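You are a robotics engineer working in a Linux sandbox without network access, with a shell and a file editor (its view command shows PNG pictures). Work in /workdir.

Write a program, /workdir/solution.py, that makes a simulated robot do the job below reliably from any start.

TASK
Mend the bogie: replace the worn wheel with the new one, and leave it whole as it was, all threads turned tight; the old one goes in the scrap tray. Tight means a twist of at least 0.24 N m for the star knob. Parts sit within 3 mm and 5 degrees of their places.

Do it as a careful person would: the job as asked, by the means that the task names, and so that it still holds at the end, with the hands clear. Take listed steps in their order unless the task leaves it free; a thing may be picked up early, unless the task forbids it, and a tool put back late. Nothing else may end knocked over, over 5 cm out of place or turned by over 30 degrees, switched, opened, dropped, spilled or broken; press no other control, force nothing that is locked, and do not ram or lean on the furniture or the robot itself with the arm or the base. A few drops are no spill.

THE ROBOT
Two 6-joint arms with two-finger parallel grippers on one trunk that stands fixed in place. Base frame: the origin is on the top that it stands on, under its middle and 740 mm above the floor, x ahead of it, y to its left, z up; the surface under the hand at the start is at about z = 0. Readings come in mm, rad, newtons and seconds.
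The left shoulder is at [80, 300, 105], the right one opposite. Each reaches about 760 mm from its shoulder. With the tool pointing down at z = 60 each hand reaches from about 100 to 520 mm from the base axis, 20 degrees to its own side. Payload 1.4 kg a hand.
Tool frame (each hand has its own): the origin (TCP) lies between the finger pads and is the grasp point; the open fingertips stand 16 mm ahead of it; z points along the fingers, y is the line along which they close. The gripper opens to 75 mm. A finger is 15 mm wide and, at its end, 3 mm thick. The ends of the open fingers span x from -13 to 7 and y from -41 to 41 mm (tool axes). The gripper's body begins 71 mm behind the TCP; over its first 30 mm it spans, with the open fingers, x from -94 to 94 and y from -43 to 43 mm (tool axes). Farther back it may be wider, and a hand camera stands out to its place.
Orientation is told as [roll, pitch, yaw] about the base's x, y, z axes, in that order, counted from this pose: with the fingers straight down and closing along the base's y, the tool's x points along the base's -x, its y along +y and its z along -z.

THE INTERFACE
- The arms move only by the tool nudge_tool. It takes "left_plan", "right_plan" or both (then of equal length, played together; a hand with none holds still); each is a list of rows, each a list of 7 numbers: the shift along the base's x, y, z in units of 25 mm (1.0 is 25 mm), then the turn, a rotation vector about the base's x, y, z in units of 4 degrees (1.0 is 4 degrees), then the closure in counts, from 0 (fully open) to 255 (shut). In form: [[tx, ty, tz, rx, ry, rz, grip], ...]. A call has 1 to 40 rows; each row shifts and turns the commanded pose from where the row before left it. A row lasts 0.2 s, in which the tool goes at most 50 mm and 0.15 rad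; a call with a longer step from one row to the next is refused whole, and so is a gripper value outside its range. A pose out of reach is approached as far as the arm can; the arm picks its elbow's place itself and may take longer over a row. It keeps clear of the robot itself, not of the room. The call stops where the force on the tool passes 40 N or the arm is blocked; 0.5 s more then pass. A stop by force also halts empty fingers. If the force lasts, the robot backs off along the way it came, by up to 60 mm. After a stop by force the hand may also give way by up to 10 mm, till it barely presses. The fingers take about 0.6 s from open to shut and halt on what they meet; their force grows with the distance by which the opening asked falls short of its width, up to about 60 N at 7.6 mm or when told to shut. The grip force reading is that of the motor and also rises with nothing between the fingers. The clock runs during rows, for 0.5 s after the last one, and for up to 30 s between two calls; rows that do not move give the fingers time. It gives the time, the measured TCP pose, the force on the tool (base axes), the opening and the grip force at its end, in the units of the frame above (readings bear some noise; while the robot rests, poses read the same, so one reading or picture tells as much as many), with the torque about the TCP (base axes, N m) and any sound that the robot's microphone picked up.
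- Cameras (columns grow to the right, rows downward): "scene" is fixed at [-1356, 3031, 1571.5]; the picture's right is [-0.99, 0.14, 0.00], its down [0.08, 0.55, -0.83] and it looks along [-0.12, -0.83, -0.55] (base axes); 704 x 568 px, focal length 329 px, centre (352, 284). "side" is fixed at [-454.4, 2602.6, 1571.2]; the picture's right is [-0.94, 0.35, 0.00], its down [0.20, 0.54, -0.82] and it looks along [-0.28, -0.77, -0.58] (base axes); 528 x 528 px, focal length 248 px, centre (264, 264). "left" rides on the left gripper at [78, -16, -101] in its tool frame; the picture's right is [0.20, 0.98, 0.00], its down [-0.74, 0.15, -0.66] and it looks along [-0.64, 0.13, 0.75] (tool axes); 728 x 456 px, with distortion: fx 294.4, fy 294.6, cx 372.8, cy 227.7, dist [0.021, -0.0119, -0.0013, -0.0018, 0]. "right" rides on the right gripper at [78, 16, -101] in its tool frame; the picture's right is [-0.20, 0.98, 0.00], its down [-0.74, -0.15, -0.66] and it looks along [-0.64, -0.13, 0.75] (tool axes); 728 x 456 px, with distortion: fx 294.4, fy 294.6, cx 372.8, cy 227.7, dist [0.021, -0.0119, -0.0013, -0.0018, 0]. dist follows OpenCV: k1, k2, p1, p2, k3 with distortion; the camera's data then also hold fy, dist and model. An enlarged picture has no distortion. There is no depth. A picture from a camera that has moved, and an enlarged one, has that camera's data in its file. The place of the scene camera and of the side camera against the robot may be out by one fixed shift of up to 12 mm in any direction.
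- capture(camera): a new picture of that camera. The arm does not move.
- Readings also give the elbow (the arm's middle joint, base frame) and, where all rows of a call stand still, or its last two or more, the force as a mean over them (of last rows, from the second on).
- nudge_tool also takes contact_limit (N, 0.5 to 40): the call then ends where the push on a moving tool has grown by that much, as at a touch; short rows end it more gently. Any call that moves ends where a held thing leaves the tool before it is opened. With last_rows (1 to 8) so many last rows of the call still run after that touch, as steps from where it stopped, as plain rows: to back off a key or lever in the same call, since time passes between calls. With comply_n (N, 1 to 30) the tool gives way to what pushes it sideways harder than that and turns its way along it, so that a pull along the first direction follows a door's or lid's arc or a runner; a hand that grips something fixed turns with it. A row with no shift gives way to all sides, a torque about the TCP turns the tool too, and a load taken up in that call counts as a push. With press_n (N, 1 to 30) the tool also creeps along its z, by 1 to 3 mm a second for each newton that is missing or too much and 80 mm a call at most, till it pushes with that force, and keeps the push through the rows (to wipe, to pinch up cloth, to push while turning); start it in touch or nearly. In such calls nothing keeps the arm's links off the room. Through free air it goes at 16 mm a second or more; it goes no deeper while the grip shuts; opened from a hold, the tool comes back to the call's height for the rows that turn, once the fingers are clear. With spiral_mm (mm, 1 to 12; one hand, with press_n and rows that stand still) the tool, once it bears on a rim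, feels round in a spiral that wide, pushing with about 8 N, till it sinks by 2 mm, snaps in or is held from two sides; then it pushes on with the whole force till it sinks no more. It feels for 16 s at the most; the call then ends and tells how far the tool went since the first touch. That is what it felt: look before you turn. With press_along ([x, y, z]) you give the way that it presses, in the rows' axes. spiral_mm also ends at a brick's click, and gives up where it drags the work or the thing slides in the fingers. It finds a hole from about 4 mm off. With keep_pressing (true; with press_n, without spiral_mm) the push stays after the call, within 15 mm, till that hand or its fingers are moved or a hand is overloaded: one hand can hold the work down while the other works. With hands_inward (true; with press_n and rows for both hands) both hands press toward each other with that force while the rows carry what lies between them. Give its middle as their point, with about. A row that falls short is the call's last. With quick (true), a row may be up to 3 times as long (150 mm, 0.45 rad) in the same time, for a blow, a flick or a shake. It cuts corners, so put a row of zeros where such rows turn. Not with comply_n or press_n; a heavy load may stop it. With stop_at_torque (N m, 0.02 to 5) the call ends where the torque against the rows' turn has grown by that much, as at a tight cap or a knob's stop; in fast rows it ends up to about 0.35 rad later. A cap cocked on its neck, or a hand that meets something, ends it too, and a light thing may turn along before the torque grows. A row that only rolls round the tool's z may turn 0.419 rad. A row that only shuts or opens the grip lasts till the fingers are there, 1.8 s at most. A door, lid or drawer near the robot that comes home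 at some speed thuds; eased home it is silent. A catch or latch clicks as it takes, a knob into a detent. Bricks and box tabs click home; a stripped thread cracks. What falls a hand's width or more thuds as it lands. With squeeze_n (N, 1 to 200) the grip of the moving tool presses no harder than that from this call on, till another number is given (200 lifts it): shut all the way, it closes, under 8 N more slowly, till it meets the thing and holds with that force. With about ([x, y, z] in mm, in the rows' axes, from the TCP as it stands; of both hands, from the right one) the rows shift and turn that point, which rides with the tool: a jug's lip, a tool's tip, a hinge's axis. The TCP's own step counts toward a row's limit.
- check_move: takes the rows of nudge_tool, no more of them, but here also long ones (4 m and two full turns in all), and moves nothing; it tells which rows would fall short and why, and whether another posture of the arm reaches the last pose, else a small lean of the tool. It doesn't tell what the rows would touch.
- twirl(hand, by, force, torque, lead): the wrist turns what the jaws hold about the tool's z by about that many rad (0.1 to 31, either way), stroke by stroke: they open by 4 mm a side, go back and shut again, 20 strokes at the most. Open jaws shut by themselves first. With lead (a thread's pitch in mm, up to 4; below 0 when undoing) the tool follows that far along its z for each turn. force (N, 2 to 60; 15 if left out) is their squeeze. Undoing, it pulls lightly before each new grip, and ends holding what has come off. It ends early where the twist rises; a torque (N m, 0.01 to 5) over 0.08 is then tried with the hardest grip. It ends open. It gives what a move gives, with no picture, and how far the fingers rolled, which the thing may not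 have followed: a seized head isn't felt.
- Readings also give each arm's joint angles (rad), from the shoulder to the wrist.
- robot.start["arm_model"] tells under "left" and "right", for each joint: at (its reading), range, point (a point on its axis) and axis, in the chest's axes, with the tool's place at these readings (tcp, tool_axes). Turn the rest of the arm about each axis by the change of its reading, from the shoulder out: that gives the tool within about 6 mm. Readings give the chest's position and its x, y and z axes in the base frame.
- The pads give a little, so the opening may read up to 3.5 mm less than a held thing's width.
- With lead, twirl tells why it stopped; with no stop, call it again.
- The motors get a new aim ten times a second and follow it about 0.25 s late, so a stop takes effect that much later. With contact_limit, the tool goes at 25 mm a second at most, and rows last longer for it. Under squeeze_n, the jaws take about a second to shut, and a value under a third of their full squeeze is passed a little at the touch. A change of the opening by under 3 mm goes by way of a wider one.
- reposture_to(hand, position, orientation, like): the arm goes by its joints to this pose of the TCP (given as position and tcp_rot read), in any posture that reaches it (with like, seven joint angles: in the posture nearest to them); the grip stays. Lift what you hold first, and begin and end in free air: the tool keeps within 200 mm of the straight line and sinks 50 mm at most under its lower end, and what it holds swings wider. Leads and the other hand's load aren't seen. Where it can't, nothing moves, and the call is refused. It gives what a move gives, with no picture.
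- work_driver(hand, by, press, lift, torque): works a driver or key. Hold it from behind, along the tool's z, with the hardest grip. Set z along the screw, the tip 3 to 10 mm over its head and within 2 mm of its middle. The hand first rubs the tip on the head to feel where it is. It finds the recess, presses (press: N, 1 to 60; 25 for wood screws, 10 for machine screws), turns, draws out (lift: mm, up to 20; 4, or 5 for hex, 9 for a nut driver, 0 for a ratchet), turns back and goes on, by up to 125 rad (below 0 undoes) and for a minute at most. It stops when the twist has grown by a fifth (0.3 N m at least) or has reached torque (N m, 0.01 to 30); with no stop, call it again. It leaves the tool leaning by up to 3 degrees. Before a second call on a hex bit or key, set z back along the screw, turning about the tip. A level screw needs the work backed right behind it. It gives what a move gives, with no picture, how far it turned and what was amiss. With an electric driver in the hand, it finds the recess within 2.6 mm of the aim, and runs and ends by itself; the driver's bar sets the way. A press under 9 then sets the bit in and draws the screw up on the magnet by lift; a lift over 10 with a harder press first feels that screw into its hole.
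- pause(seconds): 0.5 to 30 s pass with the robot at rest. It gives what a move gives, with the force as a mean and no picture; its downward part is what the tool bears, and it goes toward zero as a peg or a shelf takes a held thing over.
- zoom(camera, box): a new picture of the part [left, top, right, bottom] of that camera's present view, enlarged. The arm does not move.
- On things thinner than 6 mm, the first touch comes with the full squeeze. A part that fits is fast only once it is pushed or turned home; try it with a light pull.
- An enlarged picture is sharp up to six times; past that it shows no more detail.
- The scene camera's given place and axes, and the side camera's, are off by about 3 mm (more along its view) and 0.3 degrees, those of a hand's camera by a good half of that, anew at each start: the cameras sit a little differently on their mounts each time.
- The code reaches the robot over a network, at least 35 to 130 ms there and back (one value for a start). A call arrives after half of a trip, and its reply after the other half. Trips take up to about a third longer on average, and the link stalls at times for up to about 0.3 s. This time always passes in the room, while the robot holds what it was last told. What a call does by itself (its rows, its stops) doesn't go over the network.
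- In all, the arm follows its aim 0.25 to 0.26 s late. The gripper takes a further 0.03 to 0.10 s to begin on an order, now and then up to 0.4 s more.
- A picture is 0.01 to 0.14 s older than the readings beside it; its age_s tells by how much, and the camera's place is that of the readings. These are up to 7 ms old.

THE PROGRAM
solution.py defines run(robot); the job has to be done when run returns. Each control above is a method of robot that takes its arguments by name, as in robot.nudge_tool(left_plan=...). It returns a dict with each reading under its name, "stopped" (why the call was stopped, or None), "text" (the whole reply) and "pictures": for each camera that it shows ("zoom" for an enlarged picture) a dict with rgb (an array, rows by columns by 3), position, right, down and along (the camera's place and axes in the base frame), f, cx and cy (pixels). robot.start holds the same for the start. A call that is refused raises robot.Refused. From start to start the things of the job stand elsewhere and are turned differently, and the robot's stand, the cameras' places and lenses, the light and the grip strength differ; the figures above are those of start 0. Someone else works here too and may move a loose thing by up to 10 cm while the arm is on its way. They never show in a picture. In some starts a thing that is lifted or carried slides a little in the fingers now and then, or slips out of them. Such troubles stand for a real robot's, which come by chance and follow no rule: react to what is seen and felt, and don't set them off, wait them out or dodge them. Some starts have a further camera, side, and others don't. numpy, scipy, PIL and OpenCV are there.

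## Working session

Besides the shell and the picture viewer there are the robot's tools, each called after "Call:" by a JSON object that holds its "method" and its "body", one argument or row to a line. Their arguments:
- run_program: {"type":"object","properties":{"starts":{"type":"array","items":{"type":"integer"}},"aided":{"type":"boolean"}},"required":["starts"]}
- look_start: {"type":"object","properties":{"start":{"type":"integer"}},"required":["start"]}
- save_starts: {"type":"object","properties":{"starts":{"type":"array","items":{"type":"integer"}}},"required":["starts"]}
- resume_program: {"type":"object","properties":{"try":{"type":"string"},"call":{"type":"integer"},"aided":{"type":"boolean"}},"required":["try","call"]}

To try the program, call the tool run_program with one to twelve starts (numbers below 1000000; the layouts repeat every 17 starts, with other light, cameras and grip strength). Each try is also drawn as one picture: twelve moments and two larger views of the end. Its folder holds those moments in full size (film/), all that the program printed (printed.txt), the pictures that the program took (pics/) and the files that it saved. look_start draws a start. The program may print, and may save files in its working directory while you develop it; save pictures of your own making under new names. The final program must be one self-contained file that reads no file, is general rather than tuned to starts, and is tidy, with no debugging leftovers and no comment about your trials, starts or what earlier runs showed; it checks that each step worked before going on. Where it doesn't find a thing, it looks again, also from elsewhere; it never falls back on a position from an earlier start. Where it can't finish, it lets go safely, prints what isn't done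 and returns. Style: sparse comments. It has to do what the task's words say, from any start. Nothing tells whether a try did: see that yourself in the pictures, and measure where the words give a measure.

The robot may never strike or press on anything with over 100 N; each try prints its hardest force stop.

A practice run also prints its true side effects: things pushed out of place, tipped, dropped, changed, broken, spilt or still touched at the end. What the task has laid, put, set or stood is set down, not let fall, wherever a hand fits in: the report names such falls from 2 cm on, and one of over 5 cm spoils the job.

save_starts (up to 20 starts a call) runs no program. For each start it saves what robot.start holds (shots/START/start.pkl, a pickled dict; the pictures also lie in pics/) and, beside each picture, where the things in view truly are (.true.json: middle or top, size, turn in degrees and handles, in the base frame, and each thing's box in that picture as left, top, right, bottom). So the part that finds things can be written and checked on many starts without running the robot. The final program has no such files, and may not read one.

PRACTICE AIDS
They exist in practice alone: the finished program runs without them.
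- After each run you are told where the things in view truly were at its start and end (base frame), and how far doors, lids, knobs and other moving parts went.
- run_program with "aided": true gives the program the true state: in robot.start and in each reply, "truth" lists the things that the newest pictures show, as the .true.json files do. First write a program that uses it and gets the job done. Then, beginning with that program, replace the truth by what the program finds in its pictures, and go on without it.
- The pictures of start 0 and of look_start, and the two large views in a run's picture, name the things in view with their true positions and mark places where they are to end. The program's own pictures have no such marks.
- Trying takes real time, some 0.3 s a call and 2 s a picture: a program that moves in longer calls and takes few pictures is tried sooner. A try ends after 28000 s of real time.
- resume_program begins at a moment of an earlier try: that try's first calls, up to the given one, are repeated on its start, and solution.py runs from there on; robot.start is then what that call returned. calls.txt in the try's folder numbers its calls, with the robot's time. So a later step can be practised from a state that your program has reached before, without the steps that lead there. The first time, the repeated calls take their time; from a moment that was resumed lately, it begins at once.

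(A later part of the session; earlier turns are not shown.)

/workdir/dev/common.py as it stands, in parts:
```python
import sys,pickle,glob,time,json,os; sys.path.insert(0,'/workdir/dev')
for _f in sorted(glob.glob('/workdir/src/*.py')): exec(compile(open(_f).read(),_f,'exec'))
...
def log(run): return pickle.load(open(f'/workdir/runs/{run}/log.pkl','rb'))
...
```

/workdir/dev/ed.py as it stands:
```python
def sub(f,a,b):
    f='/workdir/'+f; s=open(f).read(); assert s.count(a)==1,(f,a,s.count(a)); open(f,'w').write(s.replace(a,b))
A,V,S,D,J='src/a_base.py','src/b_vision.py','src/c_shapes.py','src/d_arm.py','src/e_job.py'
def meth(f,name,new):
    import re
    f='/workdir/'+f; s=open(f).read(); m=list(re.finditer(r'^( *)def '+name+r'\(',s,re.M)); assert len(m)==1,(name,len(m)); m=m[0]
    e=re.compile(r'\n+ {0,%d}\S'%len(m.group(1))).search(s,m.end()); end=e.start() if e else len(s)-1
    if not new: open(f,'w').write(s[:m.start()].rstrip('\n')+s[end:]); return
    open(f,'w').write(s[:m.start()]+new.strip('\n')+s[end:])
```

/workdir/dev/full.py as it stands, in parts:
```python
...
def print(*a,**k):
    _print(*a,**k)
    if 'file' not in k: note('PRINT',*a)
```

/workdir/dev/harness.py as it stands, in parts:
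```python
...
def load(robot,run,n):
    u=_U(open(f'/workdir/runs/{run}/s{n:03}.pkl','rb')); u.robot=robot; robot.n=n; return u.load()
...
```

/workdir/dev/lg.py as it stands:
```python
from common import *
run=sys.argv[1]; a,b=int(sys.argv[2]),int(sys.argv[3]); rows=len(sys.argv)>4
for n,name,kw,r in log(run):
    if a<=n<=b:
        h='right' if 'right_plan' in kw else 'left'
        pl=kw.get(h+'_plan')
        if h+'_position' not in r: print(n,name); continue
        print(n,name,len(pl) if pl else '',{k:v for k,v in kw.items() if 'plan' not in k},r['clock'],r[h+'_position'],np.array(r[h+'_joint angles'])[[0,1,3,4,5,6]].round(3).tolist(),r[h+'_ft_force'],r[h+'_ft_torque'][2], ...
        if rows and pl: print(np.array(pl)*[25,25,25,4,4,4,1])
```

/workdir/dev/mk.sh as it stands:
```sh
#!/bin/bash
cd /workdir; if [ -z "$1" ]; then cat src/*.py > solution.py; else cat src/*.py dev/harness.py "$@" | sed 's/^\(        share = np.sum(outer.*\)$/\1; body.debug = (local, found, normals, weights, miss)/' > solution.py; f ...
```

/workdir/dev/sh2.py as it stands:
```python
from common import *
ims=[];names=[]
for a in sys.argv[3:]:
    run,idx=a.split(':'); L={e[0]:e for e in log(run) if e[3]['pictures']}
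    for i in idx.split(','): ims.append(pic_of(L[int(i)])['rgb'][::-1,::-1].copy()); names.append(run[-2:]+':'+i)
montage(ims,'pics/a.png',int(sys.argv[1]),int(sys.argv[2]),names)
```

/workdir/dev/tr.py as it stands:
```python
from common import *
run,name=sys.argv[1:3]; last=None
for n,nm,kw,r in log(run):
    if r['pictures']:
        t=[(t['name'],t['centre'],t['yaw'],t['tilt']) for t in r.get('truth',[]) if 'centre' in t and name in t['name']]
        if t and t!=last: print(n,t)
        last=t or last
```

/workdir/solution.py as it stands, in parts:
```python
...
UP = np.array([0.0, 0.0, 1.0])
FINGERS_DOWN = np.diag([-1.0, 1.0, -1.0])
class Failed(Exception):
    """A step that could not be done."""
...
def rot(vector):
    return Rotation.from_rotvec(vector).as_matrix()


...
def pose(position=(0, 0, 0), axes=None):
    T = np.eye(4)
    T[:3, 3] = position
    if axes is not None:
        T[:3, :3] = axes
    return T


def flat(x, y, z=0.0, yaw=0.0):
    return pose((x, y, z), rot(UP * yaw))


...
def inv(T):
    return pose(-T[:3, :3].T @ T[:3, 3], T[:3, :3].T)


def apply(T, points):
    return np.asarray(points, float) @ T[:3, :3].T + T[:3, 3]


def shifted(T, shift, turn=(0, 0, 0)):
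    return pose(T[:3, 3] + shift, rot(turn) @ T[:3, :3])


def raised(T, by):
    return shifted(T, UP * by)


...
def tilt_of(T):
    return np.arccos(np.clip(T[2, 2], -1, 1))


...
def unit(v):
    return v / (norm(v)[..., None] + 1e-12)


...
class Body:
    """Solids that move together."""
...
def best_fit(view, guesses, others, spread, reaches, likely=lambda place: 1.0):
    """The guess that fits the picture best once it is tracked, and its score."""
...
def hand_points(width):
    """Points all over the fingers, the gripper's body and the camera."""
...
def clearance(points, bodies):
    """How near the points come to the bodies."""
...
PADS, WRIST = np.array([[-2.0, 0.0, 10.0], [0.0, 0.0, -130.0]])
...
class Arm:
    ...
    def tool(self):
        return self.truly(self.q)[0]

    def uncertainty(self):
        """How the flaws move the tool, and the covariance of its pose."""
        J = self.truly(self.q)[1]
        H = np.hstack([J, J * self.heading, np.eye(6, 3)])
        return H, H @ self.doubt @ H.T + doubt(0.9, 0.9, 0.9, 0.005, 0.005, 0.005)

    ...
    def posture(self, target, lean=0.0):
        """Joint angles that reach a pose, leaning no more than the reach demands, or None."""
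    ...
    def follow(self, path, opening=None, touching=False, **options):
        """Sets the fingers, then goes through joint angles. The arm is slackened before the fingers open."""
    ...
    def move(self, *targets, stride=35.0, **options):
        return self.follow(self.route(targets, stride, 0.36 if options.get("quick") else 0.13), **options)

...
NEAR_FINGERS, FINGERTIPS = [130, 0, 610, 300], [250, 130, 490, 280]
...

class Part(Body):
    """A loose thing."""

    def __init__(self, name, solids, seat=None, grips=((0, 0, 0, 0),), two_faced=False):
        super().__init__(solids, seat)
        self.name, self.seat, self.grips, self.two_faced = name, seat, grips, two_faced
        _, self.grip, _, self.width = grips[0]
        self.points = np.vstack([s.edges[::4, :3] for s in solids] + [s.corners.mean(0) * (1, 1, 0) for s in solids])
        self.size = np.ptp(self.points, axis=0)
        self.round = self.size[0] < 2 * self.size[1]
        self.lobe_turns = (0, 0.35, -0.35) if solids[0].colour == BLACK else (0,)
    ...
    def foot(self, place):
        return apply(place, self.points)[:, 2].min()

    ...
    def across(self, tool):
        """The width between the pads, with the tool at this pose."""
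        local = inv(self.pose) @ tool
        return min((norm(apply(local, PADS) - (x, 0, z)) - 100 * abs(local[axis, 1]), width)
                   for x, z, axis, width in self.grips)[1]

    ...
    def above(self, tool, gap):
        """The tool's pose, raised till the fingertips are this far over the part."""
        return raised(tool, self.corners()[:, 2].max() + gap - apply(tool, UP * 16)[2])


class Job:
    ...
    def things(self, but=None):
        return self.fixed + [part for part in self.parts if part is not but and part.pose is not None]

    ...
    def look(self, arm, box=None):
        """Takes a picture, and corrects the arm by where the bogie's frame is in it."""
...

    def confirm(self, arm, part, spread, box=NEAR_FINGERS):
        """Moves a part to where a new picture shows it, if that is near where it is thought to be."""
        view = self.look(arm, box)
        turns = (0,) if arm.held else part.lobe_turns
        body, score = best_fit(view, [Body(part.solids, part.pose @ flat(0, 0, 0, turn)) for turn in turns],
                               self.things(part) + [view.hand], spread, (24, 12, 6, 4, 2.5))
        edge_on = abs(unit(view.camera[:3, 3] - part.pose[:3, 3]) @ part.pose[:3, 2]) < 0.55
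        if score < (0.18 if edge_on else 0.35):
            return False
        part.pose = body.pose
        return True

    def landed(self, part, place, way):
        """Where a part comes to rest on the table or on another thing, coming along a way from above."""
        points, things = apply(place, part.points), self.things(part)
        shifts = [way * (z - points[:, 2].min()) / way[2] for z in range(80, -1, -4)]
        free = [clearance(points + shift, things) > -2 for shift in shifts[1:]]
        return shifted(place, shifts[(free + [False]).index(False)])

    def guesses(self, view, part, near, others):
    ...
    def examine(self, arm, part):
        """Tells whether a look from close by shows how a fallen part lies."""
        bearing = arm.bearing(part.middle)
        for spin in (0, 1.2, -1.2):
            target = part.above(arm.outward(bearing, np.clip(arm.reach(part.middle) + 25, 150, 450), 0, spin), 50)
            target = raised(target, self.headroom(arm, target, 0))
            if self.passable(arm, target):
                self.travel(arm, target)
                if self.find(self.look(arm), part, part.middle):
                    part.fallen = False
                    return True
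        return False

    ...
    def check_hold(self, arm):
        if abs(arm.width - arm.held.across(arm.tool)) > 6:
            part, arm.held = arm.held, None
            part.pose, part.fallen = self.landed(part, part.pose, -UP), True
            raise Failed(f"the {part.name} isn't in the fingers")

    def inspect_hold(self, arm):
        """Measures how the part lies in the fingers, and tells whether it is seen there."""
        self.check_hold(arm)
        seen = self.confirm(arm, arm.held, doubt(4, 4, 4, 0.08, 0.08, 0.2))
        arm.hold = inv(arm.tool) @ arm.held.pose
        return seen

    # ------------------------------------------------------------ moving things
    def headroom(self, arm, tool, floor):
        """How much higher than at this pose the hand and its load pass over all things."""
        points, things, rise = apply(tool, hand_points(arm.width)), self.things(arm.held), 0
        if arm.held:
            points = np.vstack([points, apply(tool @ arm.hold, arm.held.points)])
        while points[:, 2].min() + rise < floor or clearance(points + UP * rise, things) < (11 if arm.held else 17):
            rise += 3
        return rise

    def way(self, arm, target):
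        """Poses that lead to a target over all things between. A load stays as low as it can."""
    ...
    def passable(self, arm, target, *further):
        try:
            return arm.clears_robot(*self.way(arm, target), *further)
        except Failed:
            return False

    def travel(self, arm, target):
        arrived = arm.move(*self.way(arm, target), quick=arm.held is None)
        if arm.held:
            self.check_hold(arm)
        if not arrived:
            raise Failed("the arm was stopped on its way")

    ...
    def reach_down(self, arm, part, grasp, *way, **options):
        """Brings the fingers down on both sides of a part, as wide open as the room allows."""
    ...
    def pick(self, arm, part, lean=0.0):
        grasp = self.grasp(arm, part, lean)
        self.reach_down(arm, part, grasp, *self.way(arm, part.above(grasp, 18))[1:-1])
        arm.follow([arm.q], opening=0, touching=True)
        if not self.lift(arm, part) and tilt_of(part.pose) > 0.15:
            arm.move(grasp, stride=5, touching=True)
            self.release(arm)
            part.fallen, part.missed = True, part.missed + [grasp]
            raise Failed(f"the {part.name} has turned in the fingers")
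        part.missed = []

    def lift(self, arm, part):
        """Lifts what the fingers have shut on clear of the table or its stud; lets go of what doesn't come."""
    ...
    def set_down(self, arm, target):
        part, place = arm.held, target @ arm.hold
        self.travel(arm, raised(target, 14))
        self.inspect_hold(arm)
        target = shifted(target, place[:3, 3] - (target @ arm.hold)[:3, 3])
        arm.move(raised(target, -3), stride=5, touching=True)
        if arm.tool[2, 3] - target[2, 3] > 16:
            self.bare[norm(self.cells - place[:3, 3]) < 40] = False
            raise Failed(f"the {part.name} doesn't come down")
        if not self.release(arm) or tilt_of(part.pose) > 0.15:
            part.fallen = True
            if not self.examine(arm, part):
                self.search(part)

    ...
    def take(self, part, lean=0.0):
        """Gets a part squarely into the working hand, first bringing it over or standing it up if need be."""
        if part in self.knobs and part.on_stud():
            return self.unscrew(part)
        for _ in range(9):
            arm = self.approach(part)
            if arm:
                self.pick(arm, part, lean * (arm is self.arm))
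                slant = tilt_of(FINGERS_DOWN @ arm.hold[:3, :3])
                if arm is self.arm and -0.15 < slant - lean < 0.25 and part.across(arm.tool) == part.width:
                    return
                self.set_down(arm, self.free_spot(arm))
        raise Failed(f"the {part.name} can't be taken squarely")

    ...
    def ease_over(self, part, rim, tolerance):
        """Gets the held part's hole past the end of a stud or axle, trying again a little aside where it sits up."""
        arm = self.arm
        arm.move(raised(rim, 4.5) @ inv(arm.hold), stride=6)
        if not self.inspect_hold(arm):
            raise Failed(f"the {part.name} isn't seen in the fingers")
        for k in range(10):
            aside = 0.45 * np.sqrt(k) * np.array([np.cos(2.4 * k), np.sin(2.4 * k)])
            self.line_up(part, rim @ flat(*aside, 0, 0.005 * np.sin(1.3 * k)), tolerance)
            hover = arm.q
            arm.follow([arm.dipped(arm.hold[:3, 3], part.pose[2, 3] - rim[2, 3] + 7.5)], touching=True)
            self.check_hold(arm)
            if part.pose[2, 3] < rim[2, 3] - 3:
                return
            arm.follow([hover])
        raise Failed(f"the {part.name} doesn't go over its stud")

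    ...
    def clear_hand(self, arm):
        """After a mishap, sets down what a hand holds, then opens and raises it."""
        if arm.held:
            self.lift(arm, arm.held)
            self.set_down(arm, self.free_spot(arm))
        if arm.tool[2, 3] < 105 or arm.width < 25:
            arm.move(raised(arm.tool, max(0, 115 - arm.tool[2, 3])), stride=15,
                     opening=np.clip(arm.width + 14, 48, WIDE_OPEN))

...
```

```bash
cd /workdir && cat > /tmp/e3.py <<'EOF'
import sys; sys.path.insert(0,'/workdir/dev')
from ed import *
sub(J,'''

class Part(Body):''','''# Ways in which a part may have slid between the pads, in the tool frame.
SLIDES = [pose(PADS + (x, 0, z), rot((0, tilt, 0))) @ pose(-PADS)
          for x, z, tilt in product((0, -9, 9), (5, 13), (0, -0.35, 0.35))]


class Part(Body):''')
meth(J,'confirm','''
    def confirm(self, arm, part, spread, box=NEAR_FINGERS):
        """Moves a part to where a new picture shows it, if that is near where it is thought to be."""
        def fitted(places):
            guesses = [Body(part.solids, place) for place in places]
            return best_fit(view, guesses, self.things(part) + [view.hand], spread, (24, 12, 6, 4, 2.5))

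        view, held = self.look(arm, box), part is arm.held
        body, score = fitted(part.pose @ flat(0, 0, 0, turn) for turn in ((0,) if held else part.lobe_turns))
        if held and score < 0.55:
            slid, slid_score = fitted(arm.tool @ slide @ arm.hold for slide in SLIDES)
            if slid_score > max(score + 0.12, 0.35):
                body, score = fitted([slid.pose])
        edge_on = abs(unit(view.camera[:3, 3] - part.pose[:3, 3]) @ part.pose[:3, 2]) < 0.55
        if score < (0.18 if edge_on else 0.35):
            return False
        part.pose = body.pose
        return True
''')
sub(J,"        if abs(arm.width - arm.held.across(arm.tool)) > 6:\n","        if arm.width < min(13, arm.held.across(arm.tool) - 5):\n")
sub(J,'''        arm.hold = inv(arm.tool) @ arm.held.pose
        return seen
''','''        arm.hold = inv(arm.tool) @ arm.held.pose
        return seen
''')
sub(J,'''        arm.follow([arm.q], opening=0, touching=True)
        if not self.lift''','''        arm.follow([arm.q], opening=0, touching=True)
        if abs(arm.width - part.across(arm.tool)) > 6:
            raise Failed(f"the fingers haven't shut on the {part.name}")
        if not self.lift''')
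sub(D,'''    def uncertainty(self):''','''    def holds_squarely(self, lean=0.0):
        slant = tilt_of(FINGERS_DOWN @ self.hold[:3, :3])
        return -0.15 < slant - lean < 0.25 and abs(self.width - self.held.width) < 4

    def uncertainty(self):''')
sub(J,'''                slant = tilt_of(FINGERS_DOWN @ arm.hold[:3, :3])
                if arm is self.arm and -0.15 < slant - lean < 0.25 and part.across(arm.tool) == part.width:
''','''                if arm is self.arm and arm.holds_squarely(lean):
''')
sub(J,'''        if not self.inspect_hold(arm):
            raise Failed(f"the {part.name} isn't seen in the fingers")
''','''        if not (self.inspect_hold(arm) and arm.holds_squarely()):
            raise Failed(f"the {part.name} has slid in the fingers")
''')
sub(J,"        if arm.tool[2, 3] < 105 or arm.width < 25:","        if arm.tool[2, 3] < 105 or arm.opening < 25:")
sub(J,'''        target = shifted(target, place[:3, 3] - (target @ arm.hold)[:3, 3])
''','''        would_be = target @ arm.hold
        target = shifted(target, (*(place[:2, 3] - would_be[:2, 3]), part.foot(place) - part.foot(would_be)))
''')
EOF
python3 /tmp/e3.py && dev/mk.sh && sed -n '/^GUARD_GRIPS/,/^class Part/p' solution.py; cat dev/common.py | head -60
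OMP_NUM_THREADS=1 python3 - <<'EOF'
import pickle,glob,numpy as np,collections
W=[]
for f in sorted(glob.glob('/workdir/runs/03[045]_*/log.pkl')):
    L=pickle.load(open(f,'rb')); ws=collections.defaultdict(list)
    for n,name,kw,r in L:
        if name=='nudge_tool':
            for s in('left','right'):
                if s+'_plan' in kw and kw[s+'_plan'][-1][6]==255: w=r[s+'_width']; ws[int(w>40)+int(w>28)].append((w,r[s+'_gripper_force']))
    print(f.split('/')[-2],{k:(min(v)[0],max(v)[0],round(np.median([x[1] for x in v]))) for k,v in sorted(ws.items())})
EOF
```

```text
GUARD_GRIPS = ([(0, 21, 0, 32), (0, 21, 1, 14), (0, 7, 1, 26), (0, 13, 2, 26)]
               + [(x, 5, axis, width) for x in (-32, 32, -58, 58) for axis, width in ((1, 26), (2, 10))])
# Ways in which a part may have slid between the pads, in the tool frame.
SLIDES = [pose(PADS + (x, 0, z), rot((0, tilt, 0))) @ pose(-PADS)
          for x, z, tilt in product((0, -9, 9), (5, 13), (0, -0.35, 0.35))]


class Part(Body):
import sys,pickle,glob,time,json,os; sys.path.insert(0,'/workdir/dev')
for _f in sorted(glob.glob('/workdir/src/*.py')): exec(compile(open(_f).read(),_f,'exec'))
from show import pics
from montage import montage
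np.set_printoptions(precision=2,suppress=True,linewidth=170)
def draw(v,bodies,s=1.0):
    im=cv2.resize(v.rgb.clip(0,255).astype('u1'),None,fx=s,fy=s,interpolation=cv2.INTER_CUBIC)
    for b in bodies:
        if not hasattr(b,'debug'): continue
        local,found,normals,w,miss=b.debug[:5]
        for p,m,ww in zip(v.project(apply(b.pose,local)),miss,w):
            q=tuple(int(x) for x in np.clip(((p+.5)*s-.5)*16,-1e6,1e6))
            cv2.circle(im,q,14,(0,0,255) if ww<.1 else (0,255,255) if abs(m)<1.2 else (255,0,255),-1,cv2.LINE_AA,4)
    return im[::-1,::-1].copy()
def toolp(r,h): return pose(r[h+'_position'],Rotation.from_euler('xyz',r[h+'_tcp_rot']).as_matrix()@FINGERS_DOWN)
DEG=np.array([1,1,1,57.3,57.3,57.3])
class FakeRobot:
    def __init__(s,start=0): s.start=pickle.load(open(f'/workdir/shots/{start}/start.pkl','rb'))
def log(run): return pickle.load(open(f'/workdir/runs/{run}/log.pkl','rb'))
def pic_of(e):
    p=dict(list(e[3]['pictures'].values())[0]); p['rgb']=cv2.imdecode(p['rgb'],1); return p
class _U(pickle.Unpickler):
    def persistent_load(s,n): return None if n=='robot' else globals()[n]
def state(run,n): return _U(open(f'/workdir/runs/{run}/s{n:03}.pkl','rb')).load()[0]
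def view_at(arm,e):
    arm.note(e[3]) if arm.side+'_position' in e[3] else None
    v=View(pic_of(e)); v.camera=arm.tool@arm.mount; return v
def pz(T): return f'{T[:3,3].round(2)} rot {np.degrees(unrot(T[:3,:3])).round(2)}'
030_start10 {1: (31.2, 32.8, 54), 2: (51.0, 51.0, 54)}
030_start14 {1: (31.3, 32.8, 55), 2: (50.2, 50.4, 54)}
030_start15 {1: (31.2, 32.8, 55), 2: (49.5, 51.1, 55)}
030_start20 {1: (31.4, 32.6, 60), 2: (49.6, 50.9, 59)}
030_start22 {1: (31.3, 32.9, 55), 2: (50.9, 52.4, 55)}
030_start25 {1: (31.3, 32.8, 51), 2: (51.0, 52.5, 51)}
030_start26 {1: (31.2, 32.8, 51), 2: (49.9, 51.0, 51)}
030_start30 {1: (31.3, 32.8, 54), 2: (49.6, 50.6, 54)}
030_start36 {1: (31.2, 33.0, 54), 2: (50.8, 51.0, 54)}
030_start38 {1: (31.2, 32.8, 53), 2: (49.9, 50.3, 53)}
030_start41 {1: (31.2, 33.1, 58), 2: (50.2, 50.9, 58)}
030_start8 {1: (31.3, 32.9, 51), 2: (50.2, 52.4, 51)}
034_start33 {1: (31.5, 33.0, 50), 2: (49.8, 50.0, 50)}
034_start71 {0: (0.9, 0.9, 0), 1: (31.4, 32.9, 60), 2: (49.8, 50.9, 60)}
034_start72 {1: (31.3, 32.8, 53), 2: (50.2, 50.4, 53)}
034_start73 {1: (31.3, 33.0, 55), 2: (50.8, 51.0, 55)}
034_start74 {1: (31.4, 32.8, 50), 2: (50.0, 51.1, 50)}
034_start75 {1: (31.3, 32.9, 58), 2: (49.9, 50.9, 58)}
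034_start76 {1: (31.2, 33.2, 51), 2: (50.2, 50.8, 51)}
034_start77 {1: (31.2, 33.0, 51), 2: (49.8, 51.0, 51)}
034_start78 {1: (31.2, 33.0, 54), 2: (50.7, 51.0, 54)}
034_start80 {1: (31.2, 33.0, 53), 2: (50.2, 51.0, 53)}
034_start87 {1: (31.4, 33.0, 54), 2: (50.9, 51.0, 54)}
035_start55 {0: (0.0, 0.0, 36), 1: (31.3, 32.9, 53), 2: (50.1, 50.2, 53)}
035_start57 {0: (0.0, 0.0, 35), 1: (31.4, 32.8, 50), 2: (49.8, 51.1, 50)}
035_start59 {0: (0.0, 0.0, 36), 1: (31.3, 32.9, 51), 2: (50.0, 50.8, 51)}
035_start64 {0: (0.0, 0.0, 38), 1: (31.4, 32.7, 54), 2: (49.8, 50.8, 54)}
035_start66 {0: (0.0, 0.0, 34), 1: (31.3, 32.8, 55), 2: (49.6, 51.0, 55)}
035_start79 {0: (0.0, 0.0, 38), 1: (31.4, 32.8, 57), 2: (50.6, 51.0, 57)}
035_start81 {0: (0.0, 0.0, 36), 1: (31.3, 32.8, 54), 2: (49.7, 50.8, 54)}
035_start82 {0: (0.0, 25.4, 55), 1: (31.4, 32.7, 55), 2: (50.2, 50.5, 55)}
035_start83 {0: (0.0, 0.0, 39), 1: (31.3, 32.8, 55), 2: (49.7, 50.9, 55)}
035_start85 {0: (0.0, 9.9, 60), 1: (31.2, 32.8, 60), 2: (49.5, 51.0, 60)}
035_start88 {0: (0.0, 0.0, 46), 1: (31.3, 32.8, 60), 2: (50.1, 51.0, 60)}
```

```bash
cd /workdir && cat > /tmp/e4.py <<'EOF'
import sys; sys.path.insert(0,'/workdir/dev')
from ed import *
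sub(D,"abs(self.width - self.held.width) < 4\n","abs(self.width - self.held.width) < 4.5\n")
sub(J,'''        if not (self.inspect_hold(arm) and arm.holds_squarely()):
            raise Failed(f"the {part.name} has slid in the fingers")
''','''        self.check_squareness(arm)
''')
sub(J,'''        arm.hold = inv(arm.tool) @ arm.held.pose
        return seen
''','''        arm.hold = inv(arm.tool) @ arm.held.pose
        return seen

    def check_squareness(self, arm):
        if not (self.inspect_hold(arm) and arm.holds_squarely()):
            raise Failed(f"the {arm.held.name} has slid in the fingers")
''')
sub(J,'''        self.travel(arm, target)
        self.ease_over(part, rim, 0.9''','''        self.travel(arm, raised(target, 8))
        self.check_squareness(arm)
        self.ease_over(part, rim, 0.9''')
sub(J,"< (11 if arm.held else 17):","< 17:")
EOF
python3 /tmp/e4.py && cat > dev/slide.py <<'EOF'

# make a part sit askew in the fingers without the program knowing, to practise the recovery
_start=int(os.getcwd().split('start')[-1]); _rng=np.random.default_rng(_start); _SL=set(_rng.choice(7,3,replace=False)) if _start<1000 else (); _cnt=[0]
_pick=Job.pick
def _pk(s,arm,part,lean=0.0):
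    _cnt[0]+=1
    if _cnt[0]-1 not in _SL or lean or tilt_of(part.pose)>0.1: return _pick(s,arm,part,lean)
    grasp=s.grasp(arm,part,lean); big=part.width>40
    for _ in range(30):
        x,z,t=_rng.uniform(-1,1)*(12 if big else 7 if part.round else 4),_rng.uniform(2,9 if big else 6),_rng.uniform(-0.45,0.45)
        g=grasp@inv(pose(PADS+(x,0,z),rot((0,t,0)))@pose(-PADS))
        pts=apply(g,hand_points(part.width+20))
        if arm.posture(g) is not None and arm.posture(raised(g,45)) is not None and clearance(pts,s.things(part))>5 and clearance(pts,[part])>2 and pts[:,2].min()>4 and s.passable(arm,raised(g,25),g): break
    else: return _pick(s,arm,part,lean)
    s.reach_down(arm,part,g,*s.way(arm,part.above(g,18))[1:-1])
    arm.follow([arm.q],opening=0,touching=True)
    nominal=inv(grasp)@part.pose
    s.lift(arm,part)
    arm.move(pose(arm.tool[:3,3]+UP*(5+15*abs(t)),grasp[:3,:3]))
    print('SLID',part.name,R.n,round(x),round(z),round(t,2),arm.width)
    arm.hold=nominal; part.pose=arm.tool@nominal
    w=arm.width; arm.width=part.width-1
Job.pick=_pk
EOF
dev/mk.sh dev/full.py dev/slide.py; cp solution.py /tmp/sol_039.py
```

```text
(no output)
```

Call:
{"method": "run_program", "body": {
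  "starts": [1020,1023,1024,1025,1026,1031,90,91,93,94,96,104],
  "aided": true
}}

```text
start 1020: the program ran to its end; ended at 695 s after 286 calls; force stops 0; side effects: none; picture: runs/039_start1020/film.png
truly, at the start (base frame, mm): leaflet middle [536.0, 202.0, 133.0], turned -93.0 degrees; scrap tray middle [259.0, 480.0, 18.0], turned -90.0 degrees
truly, at the end (base frame, mm): wheel middle [259.0, 248.0, 38.0], turned -90.0 degrees; wheel middle [259.0, 152.0, 38.0], turned 67.0 degrees; wheel guard middle [259.0, 200.0, 65.0], turned -90.0 degrees; star knob middle [259.0, 248.0, 70.0], turned -22.0 degrees; worn wheel middle [261.0, 480.0, 17.0], turned -34.0 degrees; scrap tray middle [259.0, 480.0, 18.0], turned -90.0 degrees; leaflet middle [536.0, 202.0, 133.0], turned -93.0 degrees
done
real 971 cpu 67

start 1023: the program ran to its end; ended at 775 s after 363 calls; force stops 0; side effects: none; picture: runs/039_start1023/film.png
truly, at the start (base frame, mm): scrap tray middle [309.0, 430.0, 18.0], turned -90.0 degrees; leaflet middle [579.0, 105.0, 133.0], turned -83.0 degrees
truly, at the end (base frame, mm): wheel middle [309.0, 198.0, 38.0], turned -90.0 degrees; wheel middle [309.0, 102.0, 38.0], turned -13.0 degrees; wheel guard middle [309.0, 150.0, 65.0], turned -91.0 degrees; star knob middle [309.0, 198.0, 70.0], turned -153.0 degrees; star knob middle [309.0, 102.0, 70.0], turned -22.0 degrees; worn wheel middle [308.0, 432.0, 17.0], turned -45.0 degrees; scrap tray top [309.0, 430.0, 4.0], turned -90.0 degrees; scrap tray middle [309.0, 430.0, 18.0], turned -90.0 degrees
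done
real 1096 cpu 74

start 1024: the program ran to its end; ended at 844 s after 348 calls; force stops 0; side effects: none; picture: runs/039_start1024/film.png
truly, at the start (base frame, mm): wheel middle [309.0, 198.0, 38.0], turned -90.0 degrees; wheel middle [430.0, 199.0, 13.0], turned 34.0 degrees; wheel guard middle [309.0, 150.0, 65.0], turned -90.0 degrees; star knob middle [309.0, 198.0, 70.0], turned -90.0 degrees; star knob middle [309.0, 102.0, 70.0], turned -90.0 degrees; worn wheel middle [309.0, 102.0, 38.0], turned -90.0 degrees; scrap tray top [309.0, 430.0, 4.0], turned -90.0 degrees; scrap tray middle [309.0, 430.0, 18.0], turned -90.0 degrees; leaflet middle [638.0, 241.0, 133.0], turned -83.0 degrees
truly, at the end (base frame, mm): wheel middle [309.0, 198.0, 38.0], turned -90.0 degrees; wheel middle [309.0, 102.0, 38.0], turned 25.0 degrees; wheel guard middle [309.0, 151.0, 65.0], turned -90.0 degrees; star knob middle [309.0, 198.0, 70.0], turned -128.0 degrees; star knob middle [309.0, 102.0, 70.0], turned -6.0 degrees; worn wheel middle [309.0, 430.0, 17.0], turned -43.0 degrees; scrap tray top [309.0, 430.0, 4.0], turned -90.0 degrees; scrap tray middle [309.0, 430.0, 18.0], turned -90.0 degrees
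  [88] stopped in row 7 (left hand): the held thing left the tool
Trying again: the guard isn't in the fingers.
Trying again: the fingers haven't shut on the guard.
Trying again: the left hand can't get to where the guard is or has to go.
done
real 1290 cpu 156

start 1025: the program ran to its end; ended at 534 s after 192 calls; force stops 0; side effects: shuttle wheel worn is still touched; picture: runs/039_start1025/film.png
truly, at the start (base frame, mm): scrap tray middle [259.0, 430.0, 18.0], turned -90.0 degrees; leaflet middle [577.0, 137.0, 133.0], turned -91.0 degrees
truly, at the end (base frame, mm): wheel middle [259.0, 198.0, 38.0], turned -90.0 degrees; wheel middle [95.0, 67.0, 13.0], turned -2.0 degrees; wheel guard middle [202.0, -10.0, 13.0], turned 150.0 degrees; star knob middle [179.0, 150.0, 9.0], turned 96.0 degrees; star knob middle [180.0, 79.0, 9.0], turned -83.0 degrees; scrap tray middle [259.0, 430.0, 18.0], turned -90.0 degrees; leaflet middle [577.0, 137.0, 133.0], turned -91.0 degrees
  [108] stopped in row 14 (left hand): the held thing left the tool
Trying again: the worn wheel isn't in the fingers.
FAILED the worn wheel isn't to be found 191
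real 830 cpu 112

start 1026: the program ran to its end; ended at 734 s after 313 calls; force stops 0; side effects: none; picture: runs/039_start1026/film.png
truly, at the start (base frame, mm): scrap tray top [309.0, 430.0, 4.0], turned -90.0 degrees; leaflet middle [575.0, 214.0, 133.0], turned -80.0 degrees; scrap tray middle [309.0, 430.0, 18.0], turned -90.0 degrees
truly, at the end (base frame, mm): wheel middle [309.0, 198.0, 38.0], turned -90.0 degrees; wheel middle [309.0, 102.0, 38.0], turned 81.0 degrees; wheel guard middle [309.0, 150.0, 65.0], turned -90.0 degrees; star knob middle [309.0, 198.0, 70.0], turned -118.0 degrees; star knob middle [309.0, 102.0, 70.0], turned 146.0 degrees; worn wheel middle [307.0, 431.0, 17.0], turned -43.0 degrees; scrap tray top [309.0, 430.0, 4.0], turned -90.0 degrees; scrap tray middle [309.0, 430.0, 18.0], turned -90.0 degrees; leaflet middle [575.0, 214.0, 133.0], turned -80.0 degrees
done
real 1011 cpu 73

start 1031: the program ran to its end; ended at 692 s after 302 calls; force stops 0; side effects: none; picture: runs/039_start1031/film.png
truly, at the start (base frame, mm): wheel middle [309.0, 298.0, 38.0], turned -90.0 degrees; wheel guard middle [309.0, 250.0, 65.0], turned -90.0 degrees; star knob middle [309.0, 298.0, 70.0], turned -90.0 degrees; scrap tray top [309.0, 530.0, 4.0], turned -90.0 degrees; leaflet middle [570.0, 316.0, 133.0], turned -103.0 degrees; scrap tray middle [309.0, 530.0, 18.0], turned -90.0 degrees
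truly, at the end (base frame, mm): wheel middle [309.0, 298.0, 38.0], turned -90.0 degrees; wheel middle [309.0, 202.0, 38.0], turned -162.0 degrees; wheel guard middle [309.0, 250.0, 65.0], turned -90.0 degrees; star knob middle [309.0, 298.0, 70.0], turned -58.0 degrees; star knob middle [309.0, 202.0, 70.0], turned -53.0 degrees; worn wheel middle [312.0, 529.0, 17.0], turned -25.0 degrees; scrap tray top [309.0, 530.0, 4.0], turned -90.0 degrees; scrap tray middle [309.0, 530.0, 18.0], turned -90.0 degrees; leaflet middle [570.0, 316.0, 133.0], turned -103.0 degrees
done
real 966 cpu 63

start 90: the program ran to its end; ended at 954 s after 164 calls; force stops 0; side effects: shuttle knob is still touched; picture: runs/039_start90/film.png
truly, at the start (base frame, mm): scrap tray middle [259.0, 430.0, 18.0], turned -90.0 degrees; leaflet middle [577.0, 137.0, 133.0], turned -91.0 degrees
truly, at the end (base frame, mm): wheel middle [259.0, 198.0, 38.0], turned -90.0 degrees; wheel middle [95.0, 67.0, 13.0], turned -2.0 degrees; wheel guard middle [259.0, 150.0, 65.0], turned -90.0 degrees; star knob middle [259.0, 198.0, 70.0], turned -90.0 degrees; star knob middle [218.0, 386.0, 135.0], turned 29.0 degrees; worn wheel middle [259.0, 102.0, 38.0], turned -90.0 degrees; scrap tray middle [259.0, 430.0, 18.0], turned -90.0 degrees; leaflet middle [577.0, 137.0, 133.0], turned -91.0 degrees
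FAILED the right knob isn't to be found 163
real 1796 cpu 647

start 91: the program ran to its end; ended at 785 s after 344 calls; force stops 0; side effects: none; picture: runs/039_start91/film.png
truly, at the start (base frame, mm): scrap tray top [309.0, 430.0, 4.0], turned -90.0 degrees; leaflet middle [575.0, 214.0, 133.0], turned -80.0 degrees; scrap tray middle [309.0, 430.0, 18.0], turned -90.0 degrees
truly, at the end (base frame, mm): wheel middle [309.0, 198.0, 38.0], turned -90.0 degrees; wheel middle [309.0, 102.0, 38.0], turned 78.0 degrees; wheel guard middle [309.0, 150.0, 65.0], turned -90.0 degrees; star knob middle [309.0, 198.0, 70.0], turned -119.0 degrees; star knob middle [309.0, 102.0, 70.0], turned 176.0 degrees; worn wheel middle [309.0, 431.0, 17.0], turned -42.0 degrees; scrap tray top [309.0, 430.0, 4.0], turned -90.0 degrees; scrap tray middle [309.0, 430.0, 18.0], turned -90.0 degrees; leaflet middle [575.0, 214.0, 133.0], turned -80.0 degrees
SLID worn wheel 103 -5 8 0.36 49.8
SLID new wheel 134 -5 8 -0.09 51.0
SLID new wheel 151 2 3 0.3 49.8
Trying again: the new wheel has slid in the fingers.
  [179] stopped in row 7 (left hand): the held thing left the tool
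Trying again: the new wheel isn't in the fingers.
done
real 1133 cpu 105

start 93: the program ran to its end; ended at 841 s after 364 calls; force stops 0; side effects: none; picture: runs/039_start93/film.png
truly, at the start (base frame, mm): wheel middle [394.0, 169.0, 38.0], turned -135.0 degrees; wheel middle [61.0, -140.0, 13.0], turned -81.0 degrees; wheel guard middle [360.0, 135.0, 65.0], turned -135.0 degrees; star knob middle [394.0, 169.0, 70.0], turned -135.0 degrees; scrap tray top [558.0, 333.0, 4.0], turned -135.0 degrees; scrap tray middle [558.0, 333.0, 18.0], turned -135.0 degrees; leaflet middle [638.0, 0.0, 133.0], turned -147.0 degrees
truly, at the end (base frame, mm): wheel middle [394.0, 169.0, 38.0], turned -135.0 degrees; wheel middle [326.0, 101.0, 38.0], turned -10.0 degrees; wheel guard middle [360.0, 136.0, 65.0], turned -135.0 degrees; star knob middle [394.0, 169.0, 70.0], turned 129.0 degrees; star knob middle [326.0, 101.0, 70.0], turned -113.0 degrees; scrap tray middle [558.0, 333.0, 18.0], turned -135.0 degrees
SLID guard 179 4 4 0.24 31.1
SLID left knob 219 -7 6 0.45 31.7
Trying again: the left knob has slid in the fingers.
SLID left knob 245 6 3 -0.28 32.7
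Trying again: the left knob has slid in the fingers.
done
real 1228 cpu 155

start 94: the program ran to its end; ended at 698 s after 307 calls; force stops 0; side effects: none; picture: runs/039_start94/film.png
truly, at the start (base frame, mm): wheel middle [259.0, 248.0, 38.0], turned -90.0 degrees; wheel guard middle [259.0, 200.0, 65.0], turned -90.0 degrees; star knob middle [259.0, 248.0, 70.0], turned -90.0 degrees; star knob middle [259.0, 152.0, 70.0], turned -90.0 degrees; worn wheel middle [259.0, 152.0, 38.0], turned -90.0 degrees; scrap tray top [259.0, 480.0, 4.0], turned -90.0 degrees; leaflet middle [496.0, 166.0, 133.0], turned -72.0 degrees; scrap tray middle [259.0, 480.0, 18.0], turned -90.0 degrees
truly, at the end (base frame, mm): wheel middle [259.0, 248.0, 38.0], turned -90.0 degrees; wheel middle [259.0, 152.0, 38.0], turned -84.0 degrees; wheel guard middle [259.0, 200.0, 65.0], turned -90.0 degrees; star knob middle [259.0, 248.0, 70.0], turned -54.0 degrees; star knob middle [259.0, 152.0, 70.0], turned -142.0 degrees; worn wheel middle [258.0, 481.0, 17.0], turned -30.0 degrees; scrap tray middle [259.0, 480.0, 18.0], turned -90.0 degrees; leaflet middle [496.0, 166.0, 133.0], turned -72.0 degrees
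SLID guard 93 4 4 0.28 31.0
SLID worn wheel 112 9 3 -0.02 49.4
done
real 967 cpu 68

start 96: the program ran to its end; ended at 957 s after 497 calls; force stops 0; side effects: none; picture: runs/039_start96/film.png
truly, at the start (base frame, mm): wheel middle [309.0, 298.0, 38.0], turned -90.0 degrees; wheel guard middle [309.0, 250.0, 65.0], turned -90.0 degrees; star knob middle [309.0, 298.0, 70.0], turned -90.0 degrees; scrap tray top [309.0, 530.0, 4.0], turned -90.0 degrees; leaflet middle [570.0, 316.0, 133.0], turned -103.0 degrees; scrap tray middle [309.0, 530.0, 18.0], turned -90.0 degrees
truly, at the end (base frame, mm): wheel middle [309.0, 298.0, 38.0], turned -90.0 degrees; wheel middle [309.0, 202.0, 38.0], turned 89.0 degrees; wheel guard middle [309.0, 250.0, 65.0], turned -90.0 degrees; star knob middle [309.0, 298.0, 70.0], turned 0.0 degrees; worn wheel middle [307.0, 529.0, 17.0], turned -25.0 degrees; scrap tray top [309.0, 530.0, 4.0], turned -90.0 degrees; scrap tray middle [309.0, 530.0, 18.0], turned -90.0 degrees; leaflet middle [570.0, 316.0, 133.0], turned -103.0 degrees
SLID guard 251 0 4 0.17 31.2
SLID left knob 322 -6 6 0.37 31.8
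Trying again: the left knob has slid in the fingers.
SLID left knob 348 -4 5 -0.28 32.5
Trying again: the left knob has slid in the fingers.
done
real 1402 cpu 196

start 104: the program ran to its end; ended at 795 s after 348 calls; force stops 0; side effects: none; picture: runs/039_start104/film.png
truly, at the start (base frame, mm): wheel middle [448.0, 91.0, 38.0], turned 180.0 degrees; wheel guard middle [400.0, 91.0, 65.0], turned -180.0 degrees; star knob middle [448.0, 91.0, 70.0], turned -180.0 degrees; worn wheel middle [352.0, 91.0, 38.0], turned 180.0 degrees; leaflet middle [427.0, -123.0, 133.0], turned -171.0 degrees; scrap tray middle [680.0, 91.0, 18.0], turned -180.0 degrees
truly, at the end (base frame, mm): wheel middle [448.0, 91.0, 38.0], turned 180.0 degrees; wheel middle [352.0, 91.0, 38.0], turned -144.0 degrees; wheel guard middle [401.0, 91.0, 65.0], turned 180.0 degrees; star knob middle [448.0, 91.0, 70.0], turned -92.0 degrees; star knob middle [352.0, 91.0, 70.0], turned 149.0 degrees; worn wheel middle [675.0, 88.0, 17.0], turned -162.0 degrees; scrap tray top [681.0, 91.0, 4.0], turned -180.0 degrees; leaflet middle [427.0, -123.0, 133.0], turned -171.0 degrees
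SLID new wheel 145 6 5 0.13 51.0
SLID guard 179 3 2 0.03 31.3
SLID right knob 252 4 5 -0.25 32.8
done
real 1046 cpu 80
```

```bash
cd /workdir; awk '$1>=98 && $1<=125' runs/039_start1025/trace.txt | cut -c1-200; OMP_NUM_THREADS=1 python3 dev/lg.py 039_start1025 103 112 | cut -c1-200; echo; awk '$1>=45 && $1<=85' runs/039_start90/trace.txt | cut -c1-200; OMP_NUM_THREADS=1 python3 dev/lg.py 039_start90 50 70 | cut -c1-200
```

```text
98 look l False 0.45 [0. 0. 0. 0. 0. 0.]
98   confirm guard True (0.78, 0.99, 1) [201.2  -8.8   4.6] yaw 150.3 tilt 0.8 [([202.0, -10.0, 13.0], 150.0, 0)]
98 STEP put the worn wheel in the scrap tray
101 look l True 0.89 [ 0.6  0.5  0.2  0.3 -0.1  0. ]
101   confirm worn wheel True (0.66, 0.87, 1) [261.  103.   24.6] yaw -90.3 tilt 0.2 [([259.0, 102.0, 38.0], -90.0, 0)]
106 look l True 0.88 [ 0.4 -0.6 -1.6 -0.2 -0.1  0.1]
106   confirm worn wheel True (0.63, 0.79, 1) [260.7 103.7  91. ] yaw -90.7 tilt 1.6 [([259.0, 103.0, 104.0], -90.0, 1)]
108 PRINT   [108] stopped in row 14 (left hand): the held thing left the tool
108 PRINT Trying again: the worn wheel isn't in the fingers.
110 look l True 0.95 [-1.2  2.   2.9 -0.1 -0.1  0.2]
110   find worn wheel False (0.02, 0.31, 24) [272.8 298.9  24.3] yaw -53.9 tilt 0.9 [] 36
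112 look l True 0.93 [ 0.4 -1.4 -1.4  0.2  0.1 -0.1]
112   find worn wheel False (0.0, 0.08, 12) [272.8 298.9  24.3] yaw -53.9 tilt 0.9 [] 39
114 look l True 0.96 [-0.8 -0.3 -0.1 -0.1  0.3 -0.3]
114   find worn wheel False (0.01, 0.38, 12) [272.8 298.9  24.3] yaw -53.9 tilt 0.9 [] 41
116 look l True 0.97 [ 0.3  0.   0.2  0.4 -0.2  0. ]
116   find worn wheel False (0.0, 0.0, 0) [272.8 298.9  24.3] yaw -53.9 tilt 0.9 [] 42
118 look l True 0.88 [-0.4  1.  -0.5 -0.1  0.2  0.2]
118   find worn wheel False (0.0, 0.0, 48) [272.8 298.9  24.3] yaw -53.9 tilt 0.9 [] 44
120 look l False 0.0 [ 0.4 -0.3  0.2 -0.1 -0.1 -0.1]
120   find worn wheel False (0.0, 0.0, 0) [272.8 298.9  24.3] yaw -53.9 tilt 0.9 [] 45
122 look l True 0.87 [ 1.2 -0.6  0.9 -0.3 -0.3  0.2]
122   find worn wheel False (0.0, 0.2, 24) [272.8 298.9  24.3] yaw -53.9 tilt 0.9 [] 49
124 look l True 0.9 [-1.  -0.   0.6  0.1  0.  -0. ]
124   find worn wheel False (0.01, 0.26, 24) [272.8 298.9  24.3] yaw -53.9 tilt 0.9 [] 55
103 nudge_tool 9 {} 293.5 [258.2, 95.6, 51.5] [0.778, 0.206, 1.885, 1.007, 1.6, 0.262] [1.0, 0.2, 1.2] -0.03 67.3 
104 nudge_tool 3 {} 295.3 [259.1, 95.7, 51.8] [0.777, 0.206, 1.883, 1.005, 1.6, 0.262] [-0.6, 0.6, -0.1] 0.03 50.8 
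105 nudge_tool 10 {} 297.9 [258.8, 97.8, 118.9] [0.773, 0.175, 1.653, 1.279, 1.602, 0.258] [0.8, 0.1, -3.1] -0.02 50.8 
106 zoom
107 check_move
108 nudge_tool 23 {'quick': False} 302.6 [269.6, 302.0, 93.9] [0.002, -0.11, 2.046, 1.155, 1.618, 0.127] [-1.1, -0.9, -1.6] -0.07 0.0 stopped in row 14 (left hand): the held thing left the tool; the c
109 nudge_tool 5 {} 304.6 [266.2, 299.1, 118.7] [0.012, -0.112, 1.95, 1.274, 1.618, 0.136] [-0.5, 0.6, -2.7] -0.05 47.5 
110 capture
111 nudge_tool 14 {'quick': True} 313.5 [252.7, 147.5, 131.6] [0.689, 0.031, 1.763, 1.309, 1.599, -0.002] [-2.9, 3.2, -2.3] 0.04 47.5 
112 capture

46 turn True 143.7 over 7.5 spin 2.05 [-0.6  2.5  9.2 -0.3  0.  -0. ] [ 1.   0.1 -2.4] -0.07 32.9 [([257.0, 105.0, 89.0], 71.0, 0)]
48 look l True 0.69 [-1.8 -0.9 -0.5 -0.   0.2 -0.2]
48   confirm right knob True (0.85, 0.9, 1) [257.5 107.1  93.6] yaw 71.9 tilt 2.3 [([255.0, 106.0, 102.0], 71.0, 1)]
51 look l True 0.9 [ 0.6  0.3  0.4 -0.1  0.1  0.2]
51   confirm right knob True (0.7, 0.92, 1) [180.7  93.2  14.4] yaw -78.0 tilt 0.7 [([181.0, 93.0, 21.0], -79.0, 1)]
54 look l True 0.97 [ 0.5  1.8 -0.7  0.1  0.2 -0.1]
54   confirm right knob False (0.07, 0.18, 3) [179.7  92.9   1.8] yaw -77.9 tilt 1.2 [([179.0, 96.0, 39.0], -79.0, 1)]
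57 look l True 0.97 [-0.5 -0.9  0.1 -0.  -0.2  0. ]
57   find right knob False (0.15, 0.56, 3) [179.7  92.9   1.8] yaw -77.9 tilt 1.2 [([190.0, 69.0, 72.0], -62.0, 1)] 23
60 look l True 0.76 [ 1.  -0.1 -0.2 -0.2 -0.  -0.2]
60   find right knob False (0.0, 0.0, 0) [179.7  92.9   1.8] yaw -77.9 tilt 1.2 [([192.0, 70.0, 71.0], 6.0, 1)] 24
63 look l True 0.69 [-0.3  0.3 -0.4  0.2  0.1  0.3]
63   find right knob False (0.22, 0.34, 3) [179.7  92.9   1.8] yaw -77.9 tilt 1.2 [([187.0, 67.0, 72.0], -132.0, 0)] 31
64 look l True 0.54 [-0.2  0.3 -0.5  0.1  0.  -0. ]
64   find right knob False (0.22, 0.31, 3) [179.7  92.9   1.8] yaw -77.9 tilt 1.2 [([187.0, 68.0, 70.0], -132.0, 0)] 43
66 look l True 0.84 [ 0.3 -0.7  1.1 -0.2 -0.1 -0.1]
66   find right knob False (0.24, 0.75, 3) [179.7  92.9   1.8] yaw -77.9 tilt 1.2 [] 65
68 look l True 0.88 [-0.9  0.2  0.   0.   0.1 -0.1]
68   find right knob False (0.07, 0.3, 3) [179.7  92.9   1.8] yaw -77.9 tilt 1.2 [] 71
70 look l True 0.92 [-0.3  0.   0.2  0.2 -0.  -0.1]
70   find right knob True (0.56, 1.0, 3) [254.5 156.4  51.7] yaw 121.4 tilt 118.8 [([259.0, 198.0, 70.0], -90.0, 0)] 85
73 look l True 0.8 [ 0.4 -0.3 -0.2 -0.2  0.   0.2]
73   find right knob False (0.13, 0.74, 3) [254.5 156.4  51.7] yaw 121.4 tilt 118.8 [([259.0, 198.0, 70.0], -90.0, 0), ([268.0, 136.0, 117.0], -40.0, 1)] 95
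76 look l True 0.7 [ 0.3  0.2  0.6 -0.1 -0.2  0.1]
76   find right knob False (0.13, 0.89, 3) [254.5 156.4  51.7] yaw 121.4 tilt 118.8 [([259.0, 198.0, 70.0], -90.0, 0), ([264.0, 143.0, 117.0], 29.0, 1)] 110
79 look l True 0.58 [-0.2  0.3 -1.   0.1  0.1 -0.1]
79   find right knob False (0.34, 0.52, 3) [254.5 156.4  51.7] yaw 121.4 tilt 118.8 [([259.0, 198.0, 70.0], -90.0, 0), ([264.0, 136.0, 116.0], -109.0, 0)] 129
81 look l True 0.83 [-0.4 -0.3  0.6  0.1 -0.  -0.1]
81   find right knob False (0.17, 0.81, 3) [254.5 156.4  51.7] yaw 121.4 tilt 118.8 [] 143
83 look l False 0.0 [ 0.3  0.  -0.1 -0.1  0.   0.1]
83   find right knob False (0.0, 0.0, 25) [254.5 156.4  51.7] yaw 121.4 tilt 118.8 [] 144
85 look l True 0.8 [ 0.7 -0.6  0.5 -0.2 -0.1  0.2]
85   find right knob False (0.17, 0.73, 3) [254.5 156.4  51.7] yaw 121.4 tilt 118.8 [] 152
50 nudge_tool 32 {'quick': False} 155.0 [178.4, 85.5, 34.6] [1.122, 0.079, 2.105, 0.911, 1.58, -0.276] [-0.1, -0.2, 1.6] 0.01 32.9 
51 zoom
52 nudge_tool 5 {} 157.1 [177.6, 85.5, 22.1] [1.127, 0.091, 2.145, 0.852, 1.585, -0.267] [0.8, 0.3, 6.8] -0.04 32.9 
53 nudge_tool 5 {} 158.7 [177.7, 88.0, 52.9] [1.122, 0.044, 2.065, 0.983, 1.587, -0.271] [-0.2, 0.2, -2.5] -0.06 33.3 
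54 zoom
55 check_move
56 nudge_tool 9 {'quick': True} 161.9 [188.7, 62.7, 85.7] [1.096, 0.134, 1.831, 1.136, 1.606, -0.01] [-2.4, 3.0, -1.4] -0.06 33.3 
57 capture
58 check_move
59 nudge_tool 12 {'quick': True} 174.0 [190.1, 63.7, 83.5] [0.948, 0.049, 1.932, 1.124, 1.606, 1.04] [-0.1, 0.6, 1.3] -0.09 33.3 
60 capture
61 check_move
62 nudge_tool 16 {'quick': True} 179.0 [186.8, 59.1, 88.0] [1.251, 0.047, 1.929, 1.129, 1.607, -1.068] [-0.3, -1.2, 2.0] 0.07 33.3 
63 capture
64 capture
65 nudge_tool 13 {'quick': True} 201.4 [253.6, 153.9, 132.0] [0.675, 0.021, 1.773, 1.312, 1.609, -0.017] [-1.5, 0.4, -2.1] -0.05 33.3 
66 capture
67 nudge_tool 14 {'quick': True} 226.7 [254.4, 268.6, 231.7] [0.192, -0.415, 1.724, 1.395, 1.606, -0.014] [0.5, -0.9, -2.9] 0.08 33.3 
68 capture
69 nudge_tool 14 {'quick': True} 236.6 [174.8, 134.0, 234.6] [0.998, -0.405, 1.71, 1.386, 1.607, -0.014] [0.1, 2.4, -3.6] 0.07 33.3 
70 capture
```

```bash
cd /workdir && OMP_NUM_THREADS=1 python3 dev/lg.py 039_start90 53 53 r | cut -c1-200; python3 dev/tr.py 039_start1025 worn | tail -12;  python3 dev/sh2.py 3 600 039_start1025:106,110,114,118,120,122,124 039_start90:51,54
```

```text
53 nudge_tool 5 {} 158.7 [177.7, 88.0, 52.9] [1.122, 0.044, 2.065, 0.983, 1.587, -0.271] [-0.2, 0.2, -2.5] -0.06 33.3 
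[[  1.39  -0.18  11.83  -0.92   0.3   -0.43 255.  ]
 [  0.     0.     0.     0.     0.     0.   150.  ]
 [  1.16  -2.47  23.41  -0.87  -0.41   0.   150.  ]
 [ -0.15   0.29  11.28  -0.     0.     0.   150.  ]
 [ -0.1    0.2    3.78   0.     0.     0.   150.  ]]
5 [('worn wheel', [259.0, 102.0, 38.0], -90.0, 0)]
106 [('worn wheel', [259.0, 103.0, 104.0], -90.0, 1)]
110 [('worn wheel', [117.0, 342.0, 28.0], 70.0, 120)]
112 [('worn wheel', [116.0, 339.0, 27.0], 68.0, 121)]
120 [('worn wheel', [116.0, 339.0, 27.0], 67.0, 121)]
124 [('worn wheel', [117.0, 339.0, 27.0], 67.0, 121)]
126 [('worn wheel', [117.0, 339.0, 27.0], 67.0, 120)]
128 [('worn wheel', [117.0, 339.0, 27.0], 66.0, 120)]
161 [('worn wheel', [117.0, 339.0, 27.0], 66.0, 121)]
```

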